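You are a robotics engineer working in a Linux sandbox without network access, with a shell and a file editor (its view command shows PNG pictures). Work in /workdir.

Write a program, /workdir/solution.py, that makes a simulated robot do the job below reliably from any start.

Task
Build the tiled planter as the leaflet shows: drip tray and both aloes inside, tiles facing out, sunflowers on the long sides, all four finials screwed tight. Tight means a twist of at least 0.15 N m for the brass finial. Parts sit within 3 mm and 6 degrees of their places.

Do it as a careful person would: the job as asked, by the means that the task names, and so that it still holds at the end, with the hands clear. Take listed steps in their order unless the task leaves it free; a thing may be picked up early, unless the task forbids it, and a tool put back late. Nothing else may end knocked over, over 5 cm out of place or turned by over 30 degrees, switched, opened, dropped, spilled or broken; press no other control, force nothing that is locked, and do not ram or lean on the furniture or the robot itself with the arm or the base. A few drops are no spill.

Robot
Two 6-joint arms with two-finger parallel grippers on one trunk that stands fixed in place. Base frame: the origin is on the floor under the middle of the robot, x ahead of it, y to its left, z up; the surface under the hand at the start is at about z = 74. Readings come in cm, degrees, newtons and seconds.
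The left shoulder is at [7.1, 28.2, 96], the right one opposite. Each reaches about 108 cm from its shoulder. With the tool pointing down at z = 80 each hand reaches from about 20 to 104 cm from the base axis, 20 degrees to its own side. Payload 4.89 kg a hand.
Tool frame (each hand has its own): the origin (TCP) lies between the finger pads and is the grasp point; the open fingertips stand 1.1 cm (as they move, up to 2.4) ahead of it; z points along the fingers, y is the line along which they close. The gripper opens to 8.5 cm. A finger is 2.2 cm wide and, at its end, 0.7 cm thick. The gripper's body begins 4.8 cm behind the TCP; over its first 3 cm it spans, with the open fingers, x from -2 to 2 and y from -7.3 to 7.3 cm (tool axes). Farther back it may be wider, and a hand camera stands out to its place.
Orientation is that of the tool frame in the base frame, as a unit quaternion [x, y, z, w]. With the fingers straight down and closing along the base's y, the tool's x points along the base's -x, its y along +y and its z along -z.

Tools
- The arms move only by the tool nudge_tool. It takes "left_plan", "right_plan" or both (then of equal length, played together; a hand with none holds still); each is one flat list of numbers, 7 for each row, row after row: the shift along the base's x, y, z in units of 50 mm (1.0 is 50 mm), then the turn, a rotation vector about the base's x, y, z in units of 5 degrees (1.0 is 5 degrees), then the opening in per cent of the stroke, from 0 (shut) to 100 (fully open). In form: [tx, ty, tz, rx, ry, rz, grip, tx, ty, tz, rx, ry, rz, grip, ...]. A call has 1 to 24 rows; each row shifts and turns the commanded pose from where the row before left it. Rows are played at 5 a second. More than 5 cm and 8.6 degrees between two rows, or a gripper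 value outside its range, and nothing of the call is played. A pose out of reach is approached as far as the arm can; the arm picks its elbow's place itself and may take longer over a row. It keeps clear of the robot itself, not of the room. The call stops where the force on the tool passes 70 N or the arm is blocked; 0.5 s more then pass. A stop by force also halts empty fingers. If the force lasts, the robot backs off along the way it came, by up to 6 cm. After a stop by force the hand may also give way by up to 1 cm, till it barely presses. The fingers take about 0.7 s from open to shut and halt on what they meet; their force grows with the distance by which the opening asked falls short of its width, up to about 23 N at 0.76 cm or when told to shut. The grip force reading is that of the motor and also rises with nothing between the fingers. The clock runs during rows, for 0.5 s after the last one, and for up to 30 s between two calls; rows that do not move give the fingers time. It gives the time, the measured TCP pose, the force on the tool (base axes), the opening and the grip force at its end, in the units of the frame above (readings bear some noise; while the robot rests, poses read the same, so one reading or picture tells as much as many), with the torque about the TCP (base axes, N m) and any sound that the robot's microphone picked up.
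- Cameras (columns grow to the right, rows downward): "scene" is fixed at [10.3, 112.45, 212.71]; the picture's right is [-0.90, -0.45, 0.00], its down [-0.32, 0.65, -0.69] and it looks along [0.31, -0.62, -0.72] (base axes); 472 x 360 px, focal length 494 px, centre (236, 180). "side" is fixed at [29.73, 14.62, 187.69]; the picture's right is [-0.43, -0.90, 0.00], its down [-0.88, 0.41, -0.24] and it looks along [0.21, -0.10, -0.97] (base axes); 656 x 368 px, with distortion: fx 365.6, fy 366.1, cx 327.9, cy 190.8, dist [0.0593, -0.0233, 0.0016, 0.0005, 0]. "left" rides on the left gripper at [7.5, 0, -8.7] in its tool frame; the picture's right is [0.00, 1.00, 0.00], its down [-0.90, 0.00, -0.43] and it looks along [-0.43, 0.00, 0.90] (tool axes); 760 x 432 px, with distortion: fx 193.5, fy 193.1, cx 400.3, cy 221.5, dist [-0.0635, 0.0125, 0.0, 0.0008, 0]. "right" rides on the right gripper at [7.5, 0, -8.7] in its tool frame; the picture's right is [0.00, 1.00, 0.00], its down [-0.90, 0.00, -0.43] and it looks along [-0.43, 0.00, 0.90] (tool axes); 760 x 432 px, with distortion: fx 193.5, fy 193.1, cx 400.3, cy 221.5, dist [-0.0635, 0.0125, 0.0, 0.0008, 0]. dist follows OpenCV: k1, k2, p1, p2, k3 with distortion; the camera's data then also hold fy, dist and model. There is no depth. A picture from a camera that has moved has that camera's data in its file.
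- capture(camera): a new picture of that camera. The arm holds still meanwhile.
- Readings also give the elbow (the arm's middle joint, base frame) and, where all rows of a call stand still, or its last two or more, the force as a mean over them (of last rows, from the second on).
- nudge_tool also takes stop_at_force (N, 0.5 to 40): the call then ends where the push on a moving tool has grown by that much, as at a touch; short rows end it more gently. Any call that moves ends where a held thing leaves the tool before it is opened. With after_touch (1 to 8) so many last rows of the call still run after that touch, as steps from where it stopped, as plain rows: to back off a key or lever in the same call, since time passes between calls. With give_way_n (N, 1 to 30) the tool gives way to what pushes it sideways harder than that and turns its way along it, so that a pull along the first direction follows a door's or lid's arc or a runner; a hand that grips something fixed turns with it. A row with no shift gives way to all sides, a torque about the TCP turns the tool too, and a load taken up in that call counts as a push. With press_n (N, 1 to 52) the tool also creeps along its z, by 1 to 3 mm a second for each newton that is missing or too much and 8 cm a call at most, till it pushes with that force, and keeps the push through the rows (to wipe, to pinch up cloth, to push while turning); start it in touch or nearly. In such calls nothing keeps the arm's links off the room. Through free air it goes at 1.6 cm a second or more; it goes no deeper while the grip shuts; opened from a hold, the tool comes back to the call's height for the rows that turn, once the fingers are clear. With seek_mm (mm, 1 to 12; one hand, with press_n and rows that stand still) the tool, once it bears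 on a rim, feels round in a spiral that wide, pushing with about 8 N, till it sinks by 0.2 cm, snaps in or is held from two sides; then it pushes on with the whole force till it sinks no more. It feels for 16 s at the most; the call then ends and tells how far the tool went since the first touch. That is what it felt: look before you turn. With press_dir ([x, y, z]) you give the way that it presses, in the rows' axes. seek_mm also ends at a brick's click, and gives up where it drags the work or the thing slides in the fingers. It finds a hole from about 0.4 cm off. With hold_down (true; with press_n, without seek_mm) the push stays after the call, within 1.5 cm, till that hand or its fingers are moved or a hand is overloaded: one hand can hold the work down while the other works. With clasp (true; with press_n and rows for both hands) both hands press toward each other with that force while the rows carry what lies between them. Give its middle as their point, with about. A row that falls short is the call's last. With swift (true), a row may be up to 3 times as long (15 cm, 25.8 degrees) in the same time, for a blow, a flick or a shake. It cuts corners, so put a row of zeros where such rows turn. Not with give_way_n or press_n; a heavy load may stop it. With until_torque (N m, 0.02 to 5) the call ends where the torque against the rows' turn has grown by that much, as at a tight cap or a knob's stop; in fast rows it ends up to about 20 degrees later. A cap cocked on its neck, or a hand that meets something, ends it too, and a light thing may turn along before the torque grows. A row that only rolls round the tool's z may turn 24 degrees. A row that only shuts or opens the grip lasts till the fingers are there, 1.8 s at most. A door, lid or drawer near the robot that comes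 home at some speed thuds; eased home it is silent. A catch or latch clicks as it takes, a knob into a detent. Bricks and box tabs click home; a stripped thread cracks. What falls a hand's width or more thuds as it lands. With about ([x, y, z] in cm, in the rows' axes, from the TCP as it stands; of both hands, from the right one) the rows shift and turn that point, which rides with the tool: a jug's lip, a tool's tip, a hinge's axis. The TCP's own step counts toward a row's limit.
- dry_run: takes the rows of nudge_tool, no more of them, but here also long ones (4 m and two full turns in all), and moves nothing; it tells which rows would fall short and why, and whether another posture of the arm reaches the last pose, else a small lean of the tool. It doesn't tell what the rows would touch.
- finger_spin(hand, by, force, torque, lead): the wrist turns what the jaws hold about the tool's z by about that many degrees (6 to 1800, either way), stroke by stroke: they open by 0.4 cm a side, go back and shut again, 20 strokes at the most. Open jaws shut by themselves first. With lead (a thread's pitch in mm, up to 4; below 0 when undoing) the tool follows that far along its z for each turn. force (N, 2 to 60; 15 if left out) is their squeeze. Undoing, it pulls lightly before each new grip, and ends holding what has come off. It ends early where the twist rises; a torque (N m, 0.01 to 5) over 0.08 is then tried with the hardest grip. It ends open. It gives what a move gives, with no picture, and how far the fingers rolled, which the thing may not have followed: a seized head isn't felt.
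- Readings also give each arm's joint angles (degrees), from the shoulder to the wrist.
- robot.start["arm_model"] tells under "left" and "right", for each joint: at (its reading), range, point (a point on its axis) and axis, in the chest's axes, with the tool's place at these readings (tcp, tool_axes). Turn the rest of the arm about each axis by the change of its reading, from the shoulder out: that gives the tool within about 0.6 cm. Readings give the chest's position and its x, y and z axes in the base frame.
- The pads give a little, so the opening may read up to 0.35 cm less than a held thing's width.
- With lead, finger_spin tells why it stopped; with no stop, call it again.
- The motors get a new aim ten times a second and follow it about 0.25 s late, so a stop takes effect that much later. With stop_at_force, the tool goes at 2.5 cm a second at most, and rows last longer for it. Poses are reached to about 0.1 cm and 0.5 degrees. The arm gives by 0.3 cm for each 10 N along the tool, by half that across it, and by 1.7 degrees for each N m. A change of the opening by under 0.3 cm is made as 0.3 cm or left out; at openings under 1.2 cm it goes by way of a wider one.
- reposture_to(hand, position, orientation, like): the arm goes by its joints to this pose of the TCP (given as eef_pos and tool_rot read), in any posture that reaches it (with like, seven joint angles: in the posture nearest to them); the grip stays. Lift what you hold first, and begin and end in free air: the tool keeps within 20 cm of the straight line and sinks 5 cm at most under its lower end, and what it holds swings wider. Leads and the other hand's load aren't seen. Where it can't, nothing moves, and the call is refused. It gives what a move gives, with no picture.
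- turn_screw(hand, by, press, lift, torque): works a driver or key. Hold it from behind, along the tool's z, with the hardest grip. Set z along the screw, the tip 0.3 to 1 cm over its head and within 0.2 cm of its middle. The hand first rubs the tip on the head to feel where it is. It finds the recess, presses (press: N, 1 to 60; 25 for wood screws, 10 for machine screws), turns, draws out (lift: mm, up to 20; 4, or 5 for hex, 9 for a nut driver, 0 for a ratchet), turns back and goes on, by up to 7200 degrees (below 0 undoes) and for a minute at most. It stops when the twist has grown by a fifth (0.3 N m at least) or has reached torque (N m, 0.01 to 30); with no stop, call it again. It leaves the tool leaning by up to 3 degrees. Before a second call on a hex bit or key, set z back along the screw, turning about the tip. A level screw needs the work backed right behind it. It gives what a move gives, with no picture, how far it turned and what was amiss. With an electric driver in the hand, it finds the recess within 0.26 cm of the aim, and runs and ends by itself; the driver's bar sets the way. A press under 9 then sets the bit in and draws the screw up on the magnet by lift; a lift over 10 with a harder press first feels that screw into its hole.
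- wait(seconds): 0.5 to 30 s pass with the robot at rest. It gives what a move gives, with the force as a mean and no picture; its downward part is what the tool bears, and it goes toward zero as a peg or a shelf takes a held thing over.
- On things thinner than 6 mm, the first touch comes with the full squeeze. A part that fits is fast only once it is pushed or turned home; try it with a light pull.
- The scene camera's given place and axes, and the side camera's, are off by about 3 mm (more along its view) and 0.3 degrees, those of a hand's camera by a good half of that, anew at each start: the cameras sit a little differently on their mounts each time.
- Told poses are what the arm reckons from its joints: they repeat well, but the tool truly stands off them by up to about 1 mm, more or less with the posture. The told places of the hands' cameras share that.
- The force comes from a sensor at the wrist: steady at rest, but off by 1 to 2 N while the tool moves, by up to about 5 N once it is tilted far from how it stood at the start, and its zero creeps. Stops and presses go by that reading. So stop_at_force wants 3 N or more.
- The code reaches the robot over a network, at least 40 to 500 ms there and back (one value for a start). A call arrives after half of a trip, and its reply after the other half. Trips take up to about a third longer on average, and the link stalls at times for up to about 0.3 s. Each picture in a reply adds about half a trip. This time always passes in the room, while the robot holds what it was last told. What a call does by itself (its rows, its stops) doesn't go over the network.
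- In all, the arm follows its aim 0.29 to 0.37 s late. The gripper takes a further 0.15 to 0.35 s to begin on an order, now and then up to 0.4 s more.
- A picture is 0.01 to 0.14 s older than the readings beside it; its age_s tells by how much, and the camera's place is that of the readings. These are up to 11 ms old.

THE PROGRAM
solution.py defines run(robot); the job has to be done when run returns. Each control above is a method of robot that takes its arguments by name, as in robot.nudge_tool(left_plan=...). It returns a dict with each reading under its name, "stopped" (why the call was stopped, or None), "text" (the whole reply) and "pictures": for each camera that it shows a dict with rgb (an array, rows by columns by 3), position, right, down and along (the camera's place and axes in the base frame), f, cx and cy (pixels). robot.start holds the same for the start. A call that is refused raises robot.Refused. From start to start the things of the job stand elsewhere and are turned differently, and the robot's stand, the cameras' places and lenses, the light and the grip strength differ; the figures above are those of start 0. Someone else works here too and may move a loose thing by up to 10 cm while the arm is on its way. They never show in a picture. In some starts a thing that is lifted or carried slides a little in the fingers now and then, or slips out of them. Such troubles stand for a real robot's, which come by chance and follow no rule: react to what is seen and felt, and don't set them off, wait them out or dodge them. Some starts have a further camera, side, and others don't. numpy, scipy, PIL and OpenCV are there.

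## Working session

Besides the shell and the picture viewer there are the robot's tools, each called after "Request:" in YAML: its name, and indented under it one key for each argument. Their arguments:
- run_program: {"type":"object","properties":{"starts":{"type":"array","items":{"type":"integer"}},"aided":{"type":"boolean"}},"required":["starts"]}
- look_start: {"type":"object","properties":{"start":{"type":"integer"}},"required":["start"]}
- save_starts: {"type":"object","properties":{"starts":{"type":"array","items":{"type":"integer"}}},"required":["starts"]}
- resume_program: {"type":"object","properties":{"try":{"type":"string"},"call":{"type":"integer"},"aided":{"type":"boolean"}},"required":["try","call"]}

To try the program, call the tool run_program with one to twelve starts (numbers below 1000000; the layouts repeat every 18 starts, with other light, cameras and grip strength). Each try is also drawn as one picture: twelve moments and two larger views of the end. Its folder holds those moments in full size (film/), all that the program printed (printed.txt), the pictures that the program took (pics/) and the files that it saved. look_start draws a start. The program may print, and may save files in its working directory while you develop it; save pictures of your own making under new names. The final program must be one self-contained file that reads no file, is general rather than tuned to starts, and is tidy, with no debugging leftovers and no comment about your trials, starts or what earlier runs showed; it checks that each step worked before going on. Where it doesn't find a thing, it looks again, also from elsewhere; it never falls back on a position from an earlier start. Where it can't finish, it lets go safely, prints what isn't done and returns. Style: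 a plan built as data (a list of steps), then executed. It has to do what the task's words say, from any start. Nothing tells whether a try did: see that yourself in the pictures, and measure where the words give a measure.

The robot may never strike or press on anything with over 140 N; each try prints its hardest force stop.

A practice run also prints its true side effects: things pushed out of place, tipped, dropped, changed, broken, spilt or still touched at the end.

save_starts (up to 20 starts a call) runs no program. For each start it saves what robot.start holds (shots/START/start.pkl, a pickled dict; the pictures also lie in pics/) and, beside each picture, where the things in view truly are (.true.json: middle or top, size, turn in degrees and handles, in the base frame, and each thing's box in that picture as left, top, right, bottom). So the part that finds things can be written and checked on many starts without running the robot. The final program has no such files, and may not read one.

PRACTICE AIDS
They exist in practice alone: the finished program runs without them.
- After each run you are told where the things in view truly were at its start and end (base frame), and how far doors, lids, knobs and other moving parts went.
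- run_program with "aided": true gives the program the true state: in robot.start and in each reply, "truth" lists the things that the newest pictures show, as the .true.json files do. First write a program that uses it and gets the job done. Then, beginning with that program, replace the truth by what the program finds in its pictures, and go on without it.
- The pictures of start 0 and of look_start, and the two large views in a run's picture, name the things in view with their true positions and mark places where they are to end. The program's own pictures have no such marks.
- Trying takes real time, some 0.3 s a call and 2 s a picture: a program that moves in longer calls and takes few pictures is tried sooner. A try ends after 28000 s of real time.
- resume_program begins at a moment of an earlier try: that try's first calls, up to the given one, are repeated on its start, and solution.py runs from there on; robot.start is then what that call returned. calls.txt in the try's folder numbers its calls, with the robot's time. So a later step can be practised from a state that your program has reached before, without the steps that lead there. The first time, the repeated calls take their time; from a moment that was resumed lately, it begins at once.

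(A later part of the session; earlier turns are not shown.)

```bash
cd /workdir && wc -l src/* && cat src/60_work*
```

```text
    19 src/00_head.py
    37 src/05_dev.py
   256 src/10_geometry.py
   229 src/20_parts.py
   208 src/30_vision.py
   269 src/35_finding.py
   194 src/40_arm.py
   325 src/50_planning.py
   254 src/55_seeing.py
   352 src/60_work.py
    82 src/70_plan.py
  2225 total
# ---------------------------------------------------------------------------------------------
# Handling the parts
# ---------------------------------------------------------------------------------------------

HOVER = 1.6
TOLERANCE = 0.3, 0.3, 0.35, 6.0, 6.0, 6.0
SQUARE = 2.2

THREAD_LENGTH, THREAD_PITCH, TWIST = 0.65, 1.0, 0.22


def probes(place, left):
    """The shifts and turns to try with a part that has stopped `left` above its place."""
    if place.kind is TILE:
        return [(side * x, side * y, side * yaw) for x, y, yaw in (
            (0, 0.13, 0), (0.11, 0, 0), (0.11, 0.14, 0), (-0.11, 0.14, 0), (0, 0.28, 0), (0, 0, 1.4),
            (0, 0.44, 0)) for side in SIDES]
    if place.kind is POST and left < TRAY_HEIGHT + 0.4:
        return [(*0.12 * np.sign(place.offset[:2, 3]), yaw) for yaw in (0, 8, -8)]
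    return []


class Builder(Scout):
    """Carries out the steps of the plan."""

    def take(self, thing, goal, detour):
        """Picks a thing up; returns the place on its way to the goal that this grasp serves."""
        leg = None
        for _ in range(8):
            if thing.lost:
                self.search(thing)
            leg = leg or self.route(thing, goal, detour)
            if not leg.pick:
                thing.lost = not thing.seat
                raise Setback(f"there is no way to bring the {thing.name} to its place")
            arm, hand = leg.pick.arm, leg.pick.hand
            self.pending = thing, leg.pick
            note(f"take {thing.name} {show(thing.pose)} {arm.name} lean {lean_of(thing.pose @ hand):.0f} cost {leg.cost:.1f} to {show(leg.place.pose)}")  # dev
            expected = thing.pose @ hand
            hover = self.travel(arm, expected, approach_opening(leg.pick.grasp))
            if not self.refit(thing, [self.look(arm)]):
                thing.lost, leg = True, None
                continue
            tool = thing.pose @ hand
            change = inverse(expected) @ tool
            off, turned_by = np.linalg.norm(change[:3, 3]), np.linalg.norm(rotation_vector(change))
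            if off > 0.4 or turned_by > 5:
                leg = None
            elif off < 0.2 and turned_by < 2.5:
                self.grasp(thing, leg.pick, hover)
                return leg.place
        raise Setback(f"the {thing.name} could not be located well enough")

    def grasp(self, thing, option, hover):
        arm, tool = option.arm, thing.pose @ option.hand
        arm.settle(level_with(tool, hover))
        if arm.lower(tool, 0.6, TOUCH) > 0.2:
            raise Setback(f"the fingers met something on their way to the {thing.name}")
        arm.set_grip(0.0)
        note(f"  grasp opening {arm.opening} of {option.grasp.width} err {show(inverse(tool) @ arm.pose)} F {arm.reading('ft_force')}", 2)  # dev
        if abs(arm.opening - option.grasp.width) > 0.3:
            arm.set_grip(approach_opening(option.grasp))
            thing.lost = not thing.seat
            raise Setback(f"the fingers missed the {thing.name}")
        error = inverse(arm.pose) @ tool
        arm.load, arm.grasp = thing, option.grasp
        thing.carrier, thing.seat, thing.misplaced = arm, None, False
        thing.offset = (shift(error[0, 3], 0, error[2, 3]) @ turn(y=rotation_vector(error)[1])
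                        @ inverse(option.grasp.pose))

    def put_option(self, arm, place):
        options = self.options(place, self.terrain(), release_opening, place.entry + 2,
                               [arm.grasp], [arm])
        return next(iter(options.values()), None)

    def line_up(self, arm, place):
        """Holds the load right above a place; returns the tool's pose at the end of the way down."""
        option = None
        for _ in range(5):
            option = self.put_option(arm, place) or option
            if not option:
                raise Setback(f"the {arm.load.name} can't be set down as it is held")
            alike = option.hand @ inverse(arm.grasp.pose)
            expected = place.pose @ alike @ inverse(arm.load.offset)
            self.travel(arm, expected)
            if place.carrier and not self.refit(place.carrier, [self.look(arm)]):
                place.carrier.lost = True
                raise Setback(f"the {place.carrier.name} is not where it was")
            tool = place.pose @ alike @ inverse(arm.load.offset)
            change = inverse(expected) @ tool
            if np.linalg.norm(change[:3, 3]) < 0.25 and np.linalg.norm(rotation_vector(change)) < 2:
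                arm.settle(raised(tool, place.entry + HOVER))
                return raised(tool, option.drop)
        raise Setback(f"the {arm.load.name} could not be lined up")

    def insert(self, arm, place):
        """Lowers the load into a place, feeling for the way in if it lands on an edge."""
        tool = self.line_up(arm, place)
        if not place.entry:
            arm.lower(raised(tool, -0.15), 1.5, TOUCH)
            return
        mouth = arm.aim[2, 3] - HOVER
        enough = min(0.45 * place.entry, 0.6)
        before, left = np.inf, self.sink(arm, tool, mouth)
        while enough < left < before - 0.2 and not probes(place, left):
            arm.play([arm.aim] * 3, press_n=6, seek_mm=3, press_dir=[0, 0, -1])
            note(f"  seek {arm.link.readings['stopped']} lateral {(arm.pose - tool)[:3, 3].round(2)}")  # dev
            before, left = left, self.sink(arm, tool, mouth)
        origin = tool if place.kind is TILE else arm.aim
        for x, y, yaw in probes(place, left):
            if left > enough:
                beside = place.pose @ placed(x, y, 0, yaw) @ inverse(place.pose) @ origin
                arm.glide(raised(arm.aim, 0.7))
                arm.glide(level_with(beside, arm.aim), 0.1, stop_at_force=PUSH)
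                note(f"  probe {x} {y} {yaw}", 2)  # dev
                left = self.sink(arm, tool, mouth)
                if abs(yaw) > SQUARE:
                    arm.glide(level_with(origin, arm.aim), stop_at_force=PUSH)
        if left > max(enough, min(0.4 * place.entry, 2.5)):
            raise Setback(f"the {arm.load.name} does not go in")

    def sink(self, arm, tool, mouth):
        """Lowers the load gently past the mouth and then firmly on; returns the height left."""
        inside = max(tool[2, 3], mouth - 0.45)
        if arm.aim[2, 3] > inside + 0.3:
            arm.lower(raised(arm.aim, inside - arm.aim[2, 3]), 1.2, TOUCH)
        if arm.aim[2, 3] < inside + 0.2:
            arm.lower(raised(arm.aim, tool[2, 3] - arm.aim[2, 3] - 0.15), 0.6, PUSH)
        self.check_grip(arm)
        left = arm.pose[2, 3] - tool[2, 3]
        note(f"  insert {arm.load.name} left {left:.2f} lateral {(arm.pose - tool)[:2, 3].round(2)} F {arm.reading('ft_force')} {_dev_truth(arm.load)}", 1 if left > 0.3 else 2)  # dev
        return left

    def release(self, arm, place):
        arm.set_grip(release_opening(arm.grasp))
        thing, arm.load, self.pending = arm.load, None, None
        thing.carrier, thing.seat = place.seat and self.base, place.seat
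        thing.pose = place.pose

    def bring(self, thing, goal, detour=False):
        """Moves a thing till it is held at a goal, and returns the arm that holds it there."""
        for _ in range(4):
            place = self.take(thing, goal, detour)
            arm = thing.carrier
            self.insert(arm, place)
            if place is goal:
                return arm
            self.release(arm, place)
            if detour:
                return None
        raise Setback(f"the {thing.name} could not be brought to its place")

    def set_down(self, arm):
        """Puts whatever a hand holds on a free place."""
        thing = arm.load
        here = Place(thing.kind, placed(*thing.pose[:2, 3], TABLE, yaw_of(thing.pose)))
        if thing is self.base:
            arm.lower(raised(arm.aim, -2.0), 2.0, PUSH)
            self.release(arm, here)
            return
        stations = self.stations(thing, here, self.terrain())
        place = next((place for _, place in zip(range(200), stations) if self.put_option(arm, place)), None)
        if not place:
            raise Setback(f"there is no room to put the {thing.name} down")
        self.insert(arm, place)
        thing.lost = not self.refit(thing, self.leave(arm, place))

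    def recover(self):
        """Notes the grasp that has failed, empties the hands, and finds what is lost."""
        if self.pending:
            (thing, option), self.pending = self.pending, None
            thing.failures.append(option)
        for arm in self.arms:
            if arm.load:
                self.set_down(arm)
        for thing in self.things:
            if thing.lost:
                self.search(thing)

    def place_of(self, seat):
        return Place(seat.kind, seat.pose, self.base, seat.entry, seat.drop, seat.lean, seat)

    def prepare_site(self):
        """Clears a place that the hands can reach, and slides the base there."""
        self.reserved = self.site()
        site = Place(BASE, self.reserved[-1])
        for thing in self.standing([self.base]):
            if thing.kind.grasps and self.intrudes(thing, self.reserved):
                goal = self.place_of(next(seat for seat in SEATS if seat.kind is thing.kind))
                goal.carrier = site
                self.bring(thing, goal, detour=True)
        if np.linalg.norm(site.corners - self.base.corners, axis=1).max() > 1:
            self.take(self.base, site, False)
            arm = self.base.carrier
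            sweep = self.sweep(self.base.pose, site.pose, 20)
            tools = [raised(pose, SLIDE_HEIGHT) @ inverse(self.base.offset) for pose in sweep]
            self.move(arm, arm.path(arm.aim, tools[0], 0.2)[1:])
            self.move(arm, tools)
            arm.lower(raised(arm.aim, -SLIDE_HEIGHT), SLIDE_HEIGHT, PUSH)
            self.release(arm, site)
            self.fly(arm, raised(arm.aim, 8), STROKE)
            self.base.lost = not self.refit_base([self.look(arm)])
            if self.base.lost or np.linalg.norm(self.base.middle - site.middle) > 1.0:
                raise Setback("the base did not arrive at its site")
        self.reserved = [self.base.pose]

    def supply(self, seat):
        """The loose part that is easiest to bring to a seat."""
        if seat.motif:
            self.read_tiles()
        place = self.place_of(seat)
        loose = [thing for thing in self.of_kind(seat.kind)
                 if thing.seat is None and thing.motif == seat.motif]
        return min(loose, key=lambda thing: min(self.direct(thing, place).cost, 40)
                   + np.linalg.norm(thing.middle - place.middle) / 20)

    def occupant(self, seat):
        return next((thing for thing in self.things if thing.seat is seat), None)

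    def fit_part(self, seat):
        if not self.reserved:
            self.prepare_site()
        thing, place, views = self.occupant(seat), self.place_of(seat), []
        if thing and thing.misplaced:
            self.bring(thing, place, detour=True)
        if not self.occupant(seat):
            thing = self.supply(seat)
            views = self.leave(self.bring(thing, place), place)
        self.confirm(thing, views)

    def leave(self, arm, place):
        """Lets a part go in its place, and returns a view of it from just above."""
        self.release(arm, place)
        self.fly(arm, raised(arm.aim, 2), max(arm.grip, 5.0))
        return [self.look(arm)]

    def square_posts(self):
        """Pinches straight the posts that the tiles have turned on their rods."""
        for post in self.of_kind(POST):
            place = Place(POST, post.seat.pose, self.base, seat=post.seat)
            options = self.options(place, self.terrain([post]), approach_opening, 4, SQUARING)
            for option in sorted(options.values(), key=lambda option: option.cost)[:1] * 3:
                arm = option.arm
                hover = self.travel(arm, place.pose @ option.hand, approach_opening(option.grasp))
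                error = self.misfit(post, [self.look(arm)])
                if error is None or abs(error[5]) < SQUARE:
                    break
                note(f"square post {show(post.offset)} by {error[5]:.1f} cost {option.cost:.1f}")  # dev
                self.grasp(post, option, hover)
                self.release(arm, place)
            else:
                self.confirm(post, [])

    def screw_on(self, seat):
        start = self.place_of(seat._replace(pose=raised(seat.pose, THREAD_LENGTH)))
        finial, views = self.occupant(seat), []
        if finial and finial.misplaced:
            self.unscrew(finial, start)
        if not self.occupant(seat):
            finial = self.supply(seat)
            arm = self.bring(finial, start)
            tight = "torque asked for" in self.spin(arm, 1)
            if _CFG.get("twist"): note("TWIST " + str(arm.command("finger_spin", hand=arm.name, by=90, force=15, lead=1.0, torque=0.15)) + arm.link.readings["text"][-400:])  # dev
            views = self.leave(arm, self.place_of(seat))
            finial.misplaced = not tight
            if _CFG.pop("unscrew", 0): finial.misplaced = True  # dev
        self.confirm(finial, views)
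        if finial.misplaced:
            raise Setback("the finial did not come tight")

    def spin(self, arm, sense):
        """Turns the finial in a hand down or up its thread, and returns why that ended."""
        for _ in range(5):
            stopped = arm.command("finger_spin", hand=arm.name, by=720 * sense, force=15,
                                  lead=THREAD_PITCH * sense, torque=TWIST if sense > 0 else 3 * TWIST)
            note(f"  spin {stopped} z {arm.pose[2, 3] - self.base.pose[2, 3]:.2f}")  # dev
            if stopped:
                break
        return stopped or ""

    def unscrew(self, finial, start):
        """Takes a finial off its rod again, and sets it down."""
        place = self.place_of(finial.seat)
        self.take(finial, start, False)
        arm = finial.carrier
        self.spin(arm, -1)
        arm.set_grip(0.0)
        self.check_grip(arm)
        if arm.glide(raised(arm.aim, 0.8), 0.15, stop_at_force=TOUCH):
            self.release(arm, place)
            finial.misplaced = True
            raise Setback("the finial does not come off")
        self.set_down(arm)

    def misfit(self, thing, views):
        """How a built-in part stands off its seat, as a shift and a turn; None if it isn't seen."""
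        if not self.refit_base(views, thing):
            return None
        seated, results = thing.offset, []
        axes = shift(*apply(seated, thing.shape.middle))
        for height in (0.0, 0.6, 1.2, 2.0):
            thing.offset = raised(seated, height)
            freedom = Freedom([thing], "offset", [0.12, 0.12, 0.2, 1.2, 1.2, 3.0], raised(axes, height))
            fit = Fit([(thing, view) for view in views], [freedom], neighbours(thing, self.things),
                      (6, 3, 2))
            results.append((fit.score - 0.04 * bool(height), thing.offset))
        score, offset = max(results, key=lambda result: result[0])
        error, thing.offset = inverse(axes) @ offset @ inverse(seated) @ axes, seated
        note(f"  misfit {thing.name} {show(error)} score {[round(float(r[0]), 2) for r in results]} support {fit.support:.0f} {_dev_truth(thing)}", 2)  # dev
        return np.r_[error[:3, 3], rotation_vector(error)] if score > FAIR_FIT else None

    def confirm(self, thing, views):
        """Checks in new pictures, from more sides if need be, that a part sits in its seat."""
        seat = thing.seat
        outward = apply(turn(z=yaw_of(self.base.pose)), seat.pose[:3, 3] * (1, 4, 0) - 0.1 * X)
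        heading = yaw_of(thing.pose) - 90 if seat.motif else np.degrees(np.arctan2(*outward[1::-1]))
        for aside in (0, 50, -50, 180):
            if aside or seat.motif or not views:
                views += self.look_from(thing.middle, heading + aside)
            error = self.misfit(thing, views)
            if error is not None and seat.motif:
                shares, seen = paint_shares(thing.pose, views, neighbours(thing, self.things))
                note(f"  paint {shares.round(2)} seen {seen:.2f}", 2)  # dev
                if seen > 0.7 and dict(zip(MOTIFS, shares))[seat.motif] < 0.12:
                    thing.motif, thing.misplaced = None, True
                    raise Setback(f"the tile does not show a {seat.motif}")
            if error is not None and (abs(error) < TOLERANCE).all():
                return
        if error is None:
            thing.lost = self.refit_base(views, thing)
            self.base.lost = not thing.lost
            raise Setback(f"the {thing.name} is not to be seen in its place")
        thing.offset, thing.misplaced = shift(*error[:3]) @ thing.offset, True
        raise Setback(f"the {thing.name} does not sit right")

    def stand_clear(self):
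        for arm in self.arms:
            self.fly(arm, arm.home)

    def give_up(self):
        """Sets down what the hands hold, if need be right where they are, and stands clear."""
        for arm in self.arms:
            with contextlib.suppress(*TROUBLES):
                if arm.load:
                    self.set_down(arm)
            with contextlib.suppress(*TROUBLES):
                if arm.load:
                    arm.lower(raised(arm.aim, TABLE - arm.load.corners[:, 2].min()), 2.0, TOUCH)
                    self.release(arm, Place(arm.load.kind, arm.load.pose))
        with contextlib.suppress(*TROUBLES):
            if self.tabletop:
                self.stand_clear()
```

```bash
cd /workdir && cat src/70_plan* && cat src/05_dev* && cat dev/build.py && cat dev/lg.sh dev/ev.sh dev/ed.py
```

```text
# ---------------------------------------------------------------------------------------------
# The plan
# ---------------------------------------------------------------------------------------------

FRAME_SEAT = PLATE_TOP + POST_HEIGHT
FINIAL_SEAT = FRAME_SEAT + FRAME_HEIGHT

# A part's place in the base's axes; the last four fields are those of a Place.
Seat = namedtuple("Seat", "kind pose entry drop lean motif", defaults=((0, 0), MAX_LEAN, None))

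def tile_seat(x, y, yaw, motif):
    """The fingers hold a tile by its edges, so they let it go above the rods."""
    return Seat(TILE, placed(x, y, SILL_TOP, yaw), FRAME_SEAT - SILL_TOP, (4.0, 4.8), 25, motif)


SEATS = [
    Seat(TRAY, shift(z=PLATE_TOP), SILL_TOP - PLATE_TOP),
    *[Seat(ALOE, shift(4.6 * side, 0, PLATE_TOP + TRAY_FLOOR), 1.25) for side in SIDES],
    *[Seat(POST, shift(x, y, PLATE_TOP), (ROD_TOP if x else MIDDLE_ROD_TOP) - PLATE_TOP, (0, 2.5))
      for x, y in RODS],
    *[tile_seat(i * ROD_X / 2, j * ROD_Y, 90 + 90 * j, "sunflower") for j in SIDES for i in SIDES],
    *[tile_seat(side * ROD_X, 0, 90 * side, "daisy") for side in SIDES],
    Seat(FRAME, shift(z=FRAME_SEAT), ROD_TOP - FRAME_SEAT, (0, 0.4)),
    *[Seat(FINIAL, shift(x, y, FINIAL_SEAT), ROD_TOP - FINIAL_SEAT - THREAD_LENGTH, lean=8)
      for x, y in CORNER_RODS],
]

Step = namedtuple("Step", "name action arguments", defaults=((),))


def part_steps(kind, motif=None):
    name = f"{motif} {kind.name}" if motif else kind.name
    verb, action = ("screw on", Builder.screw_on) if kind is FINIAL else ("fit", Builder.fit_part)
    seats = [seat for seat in SEATS if seat.kind is kind and seat.motif == motif]
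    return [Step(f"{verb} {name} {number} of {len(seats)}", action, (seat,))
            for number, seat in enumerate(seats, 1)]


PLAN = [
    Step("find the parts", Builder.find_parts),
    Step("calibrate the cameras", Builder.calibrate),
    Step("tell the tiles apart", Builder.read_tiles),
    Step("stand the base within reach", Builder.prepare_site),
    *part_steps(TRAY),
    *part_steps(ALOE),
    *part_steps(POST),
    *part_steps(TILE, "sunflower"),
    Step("square the posts for the end tiles", Builder.square_posts),
    *part_steps(TILE, "daisy"),
    Step("square the posts for the frame", Builder.square_posts),
    *part_steps(FRAME),
    *part_steps(FINIAL),
    Step("stand clear", Builder.stand_clear),
]
ATTEMPTS = 10


def carry_out(builder, step):
    for _ in range(ATTEMPTS):
        try:
            builder.recover()
            step.action(builder, *step.arguments)
            return True
        except TROUBLES as trouble:
            print(f"{step.name}: {trouble}"[:140])
            note(f"SETBACK {step.name}: {trouble} {'' if isinstance(trouble, Setback) else traceback.format_exc()}", 9)  # dev
    return False


def run(robot):
    link = Link(robot)
    if "resume" in _CFG: link.readings = pickle.load(open("/workdir/runs/%s/step%02d.pkl" % _CFG["resume"], "rb"))["read"]  # dev
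    builder = Builder([Arm(link, name) for name in ("left", "right")])
    first = _dev_resume(builder)  # dev
    for number, step in enumerate(PLAN):
        if number < first: continue  # dev
        if not _dev_step(builder, number, step): return  # dev
        if not carry_out(builder, step):
            builder.give_up()
            print(f"Not done: '{step.name}' and the {len(PLAN) - number - 1} steps after it.")
            return
    print("The planter is built.")
import pickle, resource, sys, time, traceback  # dev
_LEVEL, _T0, _STATE = [0], time.time(), {"calls": 0, "pics": 0}  # dev
def note(text, level=1):  # dev
    if level <= _LEVEL[0]: print(text)  # dev
    _LOG.write("[%d c%d p%d] %s\n" % (time.time() - _T0, _STATE["calls"], _STATE["pics"], text)); _LOG.flush()  # dev
_LOG = open("log.txt", "w")  # dev
def show(pose): return "%s%s" % (np.round(pose[:3, 3], 2).tolist(), np.round(rotation_vector(pose), 1).tolist())  # dev
_CFG = {}  # dev
def _dev_truth(thing):  # dev
    os_ = [o for o in (_STATE.get("truth") or []) if isinstance(o, dict) and thing.kind.name in o["name"].split()[-1]]  # dev
    if not os_: return ""  # dev
    o = min(os_, key=lambda o: np.linalg.norm(np.array(o["centre"]) - thing.middle))  # dev
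    return "TRUTH d%s yaw %.0f tilt %s/%.0f" % ((thing.middle - o["centre"]).round(2).tolist(), wrap(yaw_of(thing.pose) - o.get("yaw", 0), 90), o.get("tilt"), angle_between(thing.pose[:3, 2], UP))  # dev
def _dev_dump(b):  # dev
    idx = {id(t): i for i, t in enumerate(b.things)}; idx.update({id(a): a.name for a in b.arms})  # dev
    return {"things": [(t.kind.name, t.offset, idx.get(id(t.carrier)), t.motif, None if t.seat is None else [s is t.seat for s in SEATS].index(True), t.misplaced, t.lost) for t in b.things], "reserved": b.reserved, "read": {k: v for k, v in b.arms[0].link.readings.items() if k not in ("pictures", "text", "truth")},  # dev
            "arms": [(a.aim, a.grip, a.mount, idx.get(id(a.load)), a.grasp and tuple(a.grasp)) for a in b.arms], "calls": _STATE["calls"], "truth": _STATE.get("truth")}  # dev
def _dev_load(b, d):  # dev
    kinds = {k.name: k for k in (BASE, TRAY, ALOE, POST, TILE, FRAME, FINIAL, RACK, LEAFLET)}  # dev
    b.things = [Thing(kinds[r[0]], r[1]) for r in d["things"]]; b.reserved = d["reserved"]  # dev
    for t, r in zip(b.things, d["things"]): t.carrier = None if r[2] is None else b.arms[r[2] == "right"] if isinstance(r[2], str) else b.things[r[2]]; t.motif = r[3]; t.seat = None if r[4] is None else SEATS[r[4]]; t.misplaced, t.lost = r[5:7]  # dev
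    for a, r in zip(b.arms, d["arms"]): a.aim, a.grip, a.mount = r[:3]; a.load = None if r[3] is None else b.things[r[3]]; a.grasp = r[4] and Grasp(*r[4][:3], False)  # dev
def _dev_look(b, arm, view):  # dev
    for o in (_STATE.get("truth") or []) if b.tabletop and b.things else []:  # dev
        ds = [np.linalg.norm(t.middle - o["centre"]) for t in b.things if t.kind.name in o["name"].split()[-1]]  # dev
        if ds and min(ds) > 0.7 and (o["name"], *np.round(o["centre"])) not in _STATE.setdefault("told", set()): _STATE["told"].add((o["name"], *np.round(o["centre"]))); note(f"MISMATCH {o['name']} {o['centre']} yaw {o['yaw']} tilt {o['tilt']} by {min(ds):.1f}", 2)  # dev
    pickle.dump({**_dev_dump(b), "cam": arm.name, "view": (view.told, view.focal, view.centre, view.lens)}, open("look%04d.pkl" % _STATE["calls"], "wb"))  # dev
def _dev_step(b, number, step):  # dev
    note(f"== {number} {step.name} t{b.arms[0].link.readings['time']} cpu {time.process_time():.0f} mem {resource.getrusage(0).ru_maxrss // 1024}", 2)  # dev
    if b.tabletop: pickle.dump(_dev_dump(b), open("step%02d.pkl" % number, "wb"))  # dev
    if number == 1 or (b.tabletop and _STATE.pop("resumed", 0)): pickle.dump((b.tabletop.__dict__, b.arms[0].link.robot.start.get("arm_model") or _STATE.get("model")), open("top.pkl", "wb"))  # dev
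    return number < _CFG.get("until", 99)  # dev
def _dev_resume(b):  # dev
    if "resume" not in _CFG: return 0  # dev
    run_, n = _CFG["resume"]; d = pickle.load(open(f"/workdir/runs/{run_}/step{n:02d}.pkl", "rb")); _dev_load(b, d); _STATE["calls"] = d["calls"]; _STATE["resumed"] = 1  # dev
    b.tabletop = Tabletop.__new__(Tabletop); b.tabletop.__dict__, _STATE["model"] = pickle.load(open(f"/workdir/runs/{run_}/top.pkl", "rb"))  # dev
    return n  # dev
import glob,sys,re
final='final' in sys.argv
extra=[a for a in sys.argv[1:] if a.endswith('.py')]
parts=[]
for f in sorted(glob.glob('/workdir/src/*.py'))+extra:
    s=open(f).read()
    if final: s='\n'.join(l for l in s.split('\n') if not l.endswith('# dev'))
    if s.strip(): parts.append(s.strip('\n'))
cfg=[a for a in sys.argv[1:] if a.startswith('{')]
if cfg and not final: parts.append('_CFG.update(%s)'%cfg[0])
open('/workdir/solution.py','w').write('\n\n\n'.join(parts)+'\n')
#!/bin/sh
# lg.sh run [from] [to] : compact log without commands and search candidates
grep -v '^\[[0-9]* c[0-9]* p[0-9]*\]    ' /workdir/runs/$1/log.txt | sed -e 's/; the commanded pose is now the measured one//; s/doubt \[[^]]*\]//; s/^\[[0-9]* c\([0-9]*\) p[0-9]*\]/\1/; s/, /,/g; s/support [0-9]* //; s/-0\.0\([],]\)/0\1/g; s/\([[,]\)0\.0\([],]\)/\10\2/g; s/\([[,]\)0\.0\([],]\)/\10\2/g' | cut -c1-${W:-170} | sed -n "${2:-1},${3:-400}p"
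#!/bin/sh
# ev.sh run pattern before after : compact log around the n-th match
W=${W:-190} /workdir/dev/lg.sh $1 1 5000 | grep -B${3:-8} -A${4:-3} -m${5:-1} "$2"
def sub(f,a,b,cnt=1):
    f='/workdir/src/'+f; s=open(f).read(); assert s.count(a)>=1,(f,a); open(f,'w').write(s.replace(a,b,cnt))
def between(f,a,b,new):
    f='/workdir/src/'+f; s=open(f).read(); i=s.index(a); j=s.index(b,i) if b else len(s); open(f,'w').write(s[:i]+new+s[j:])
```

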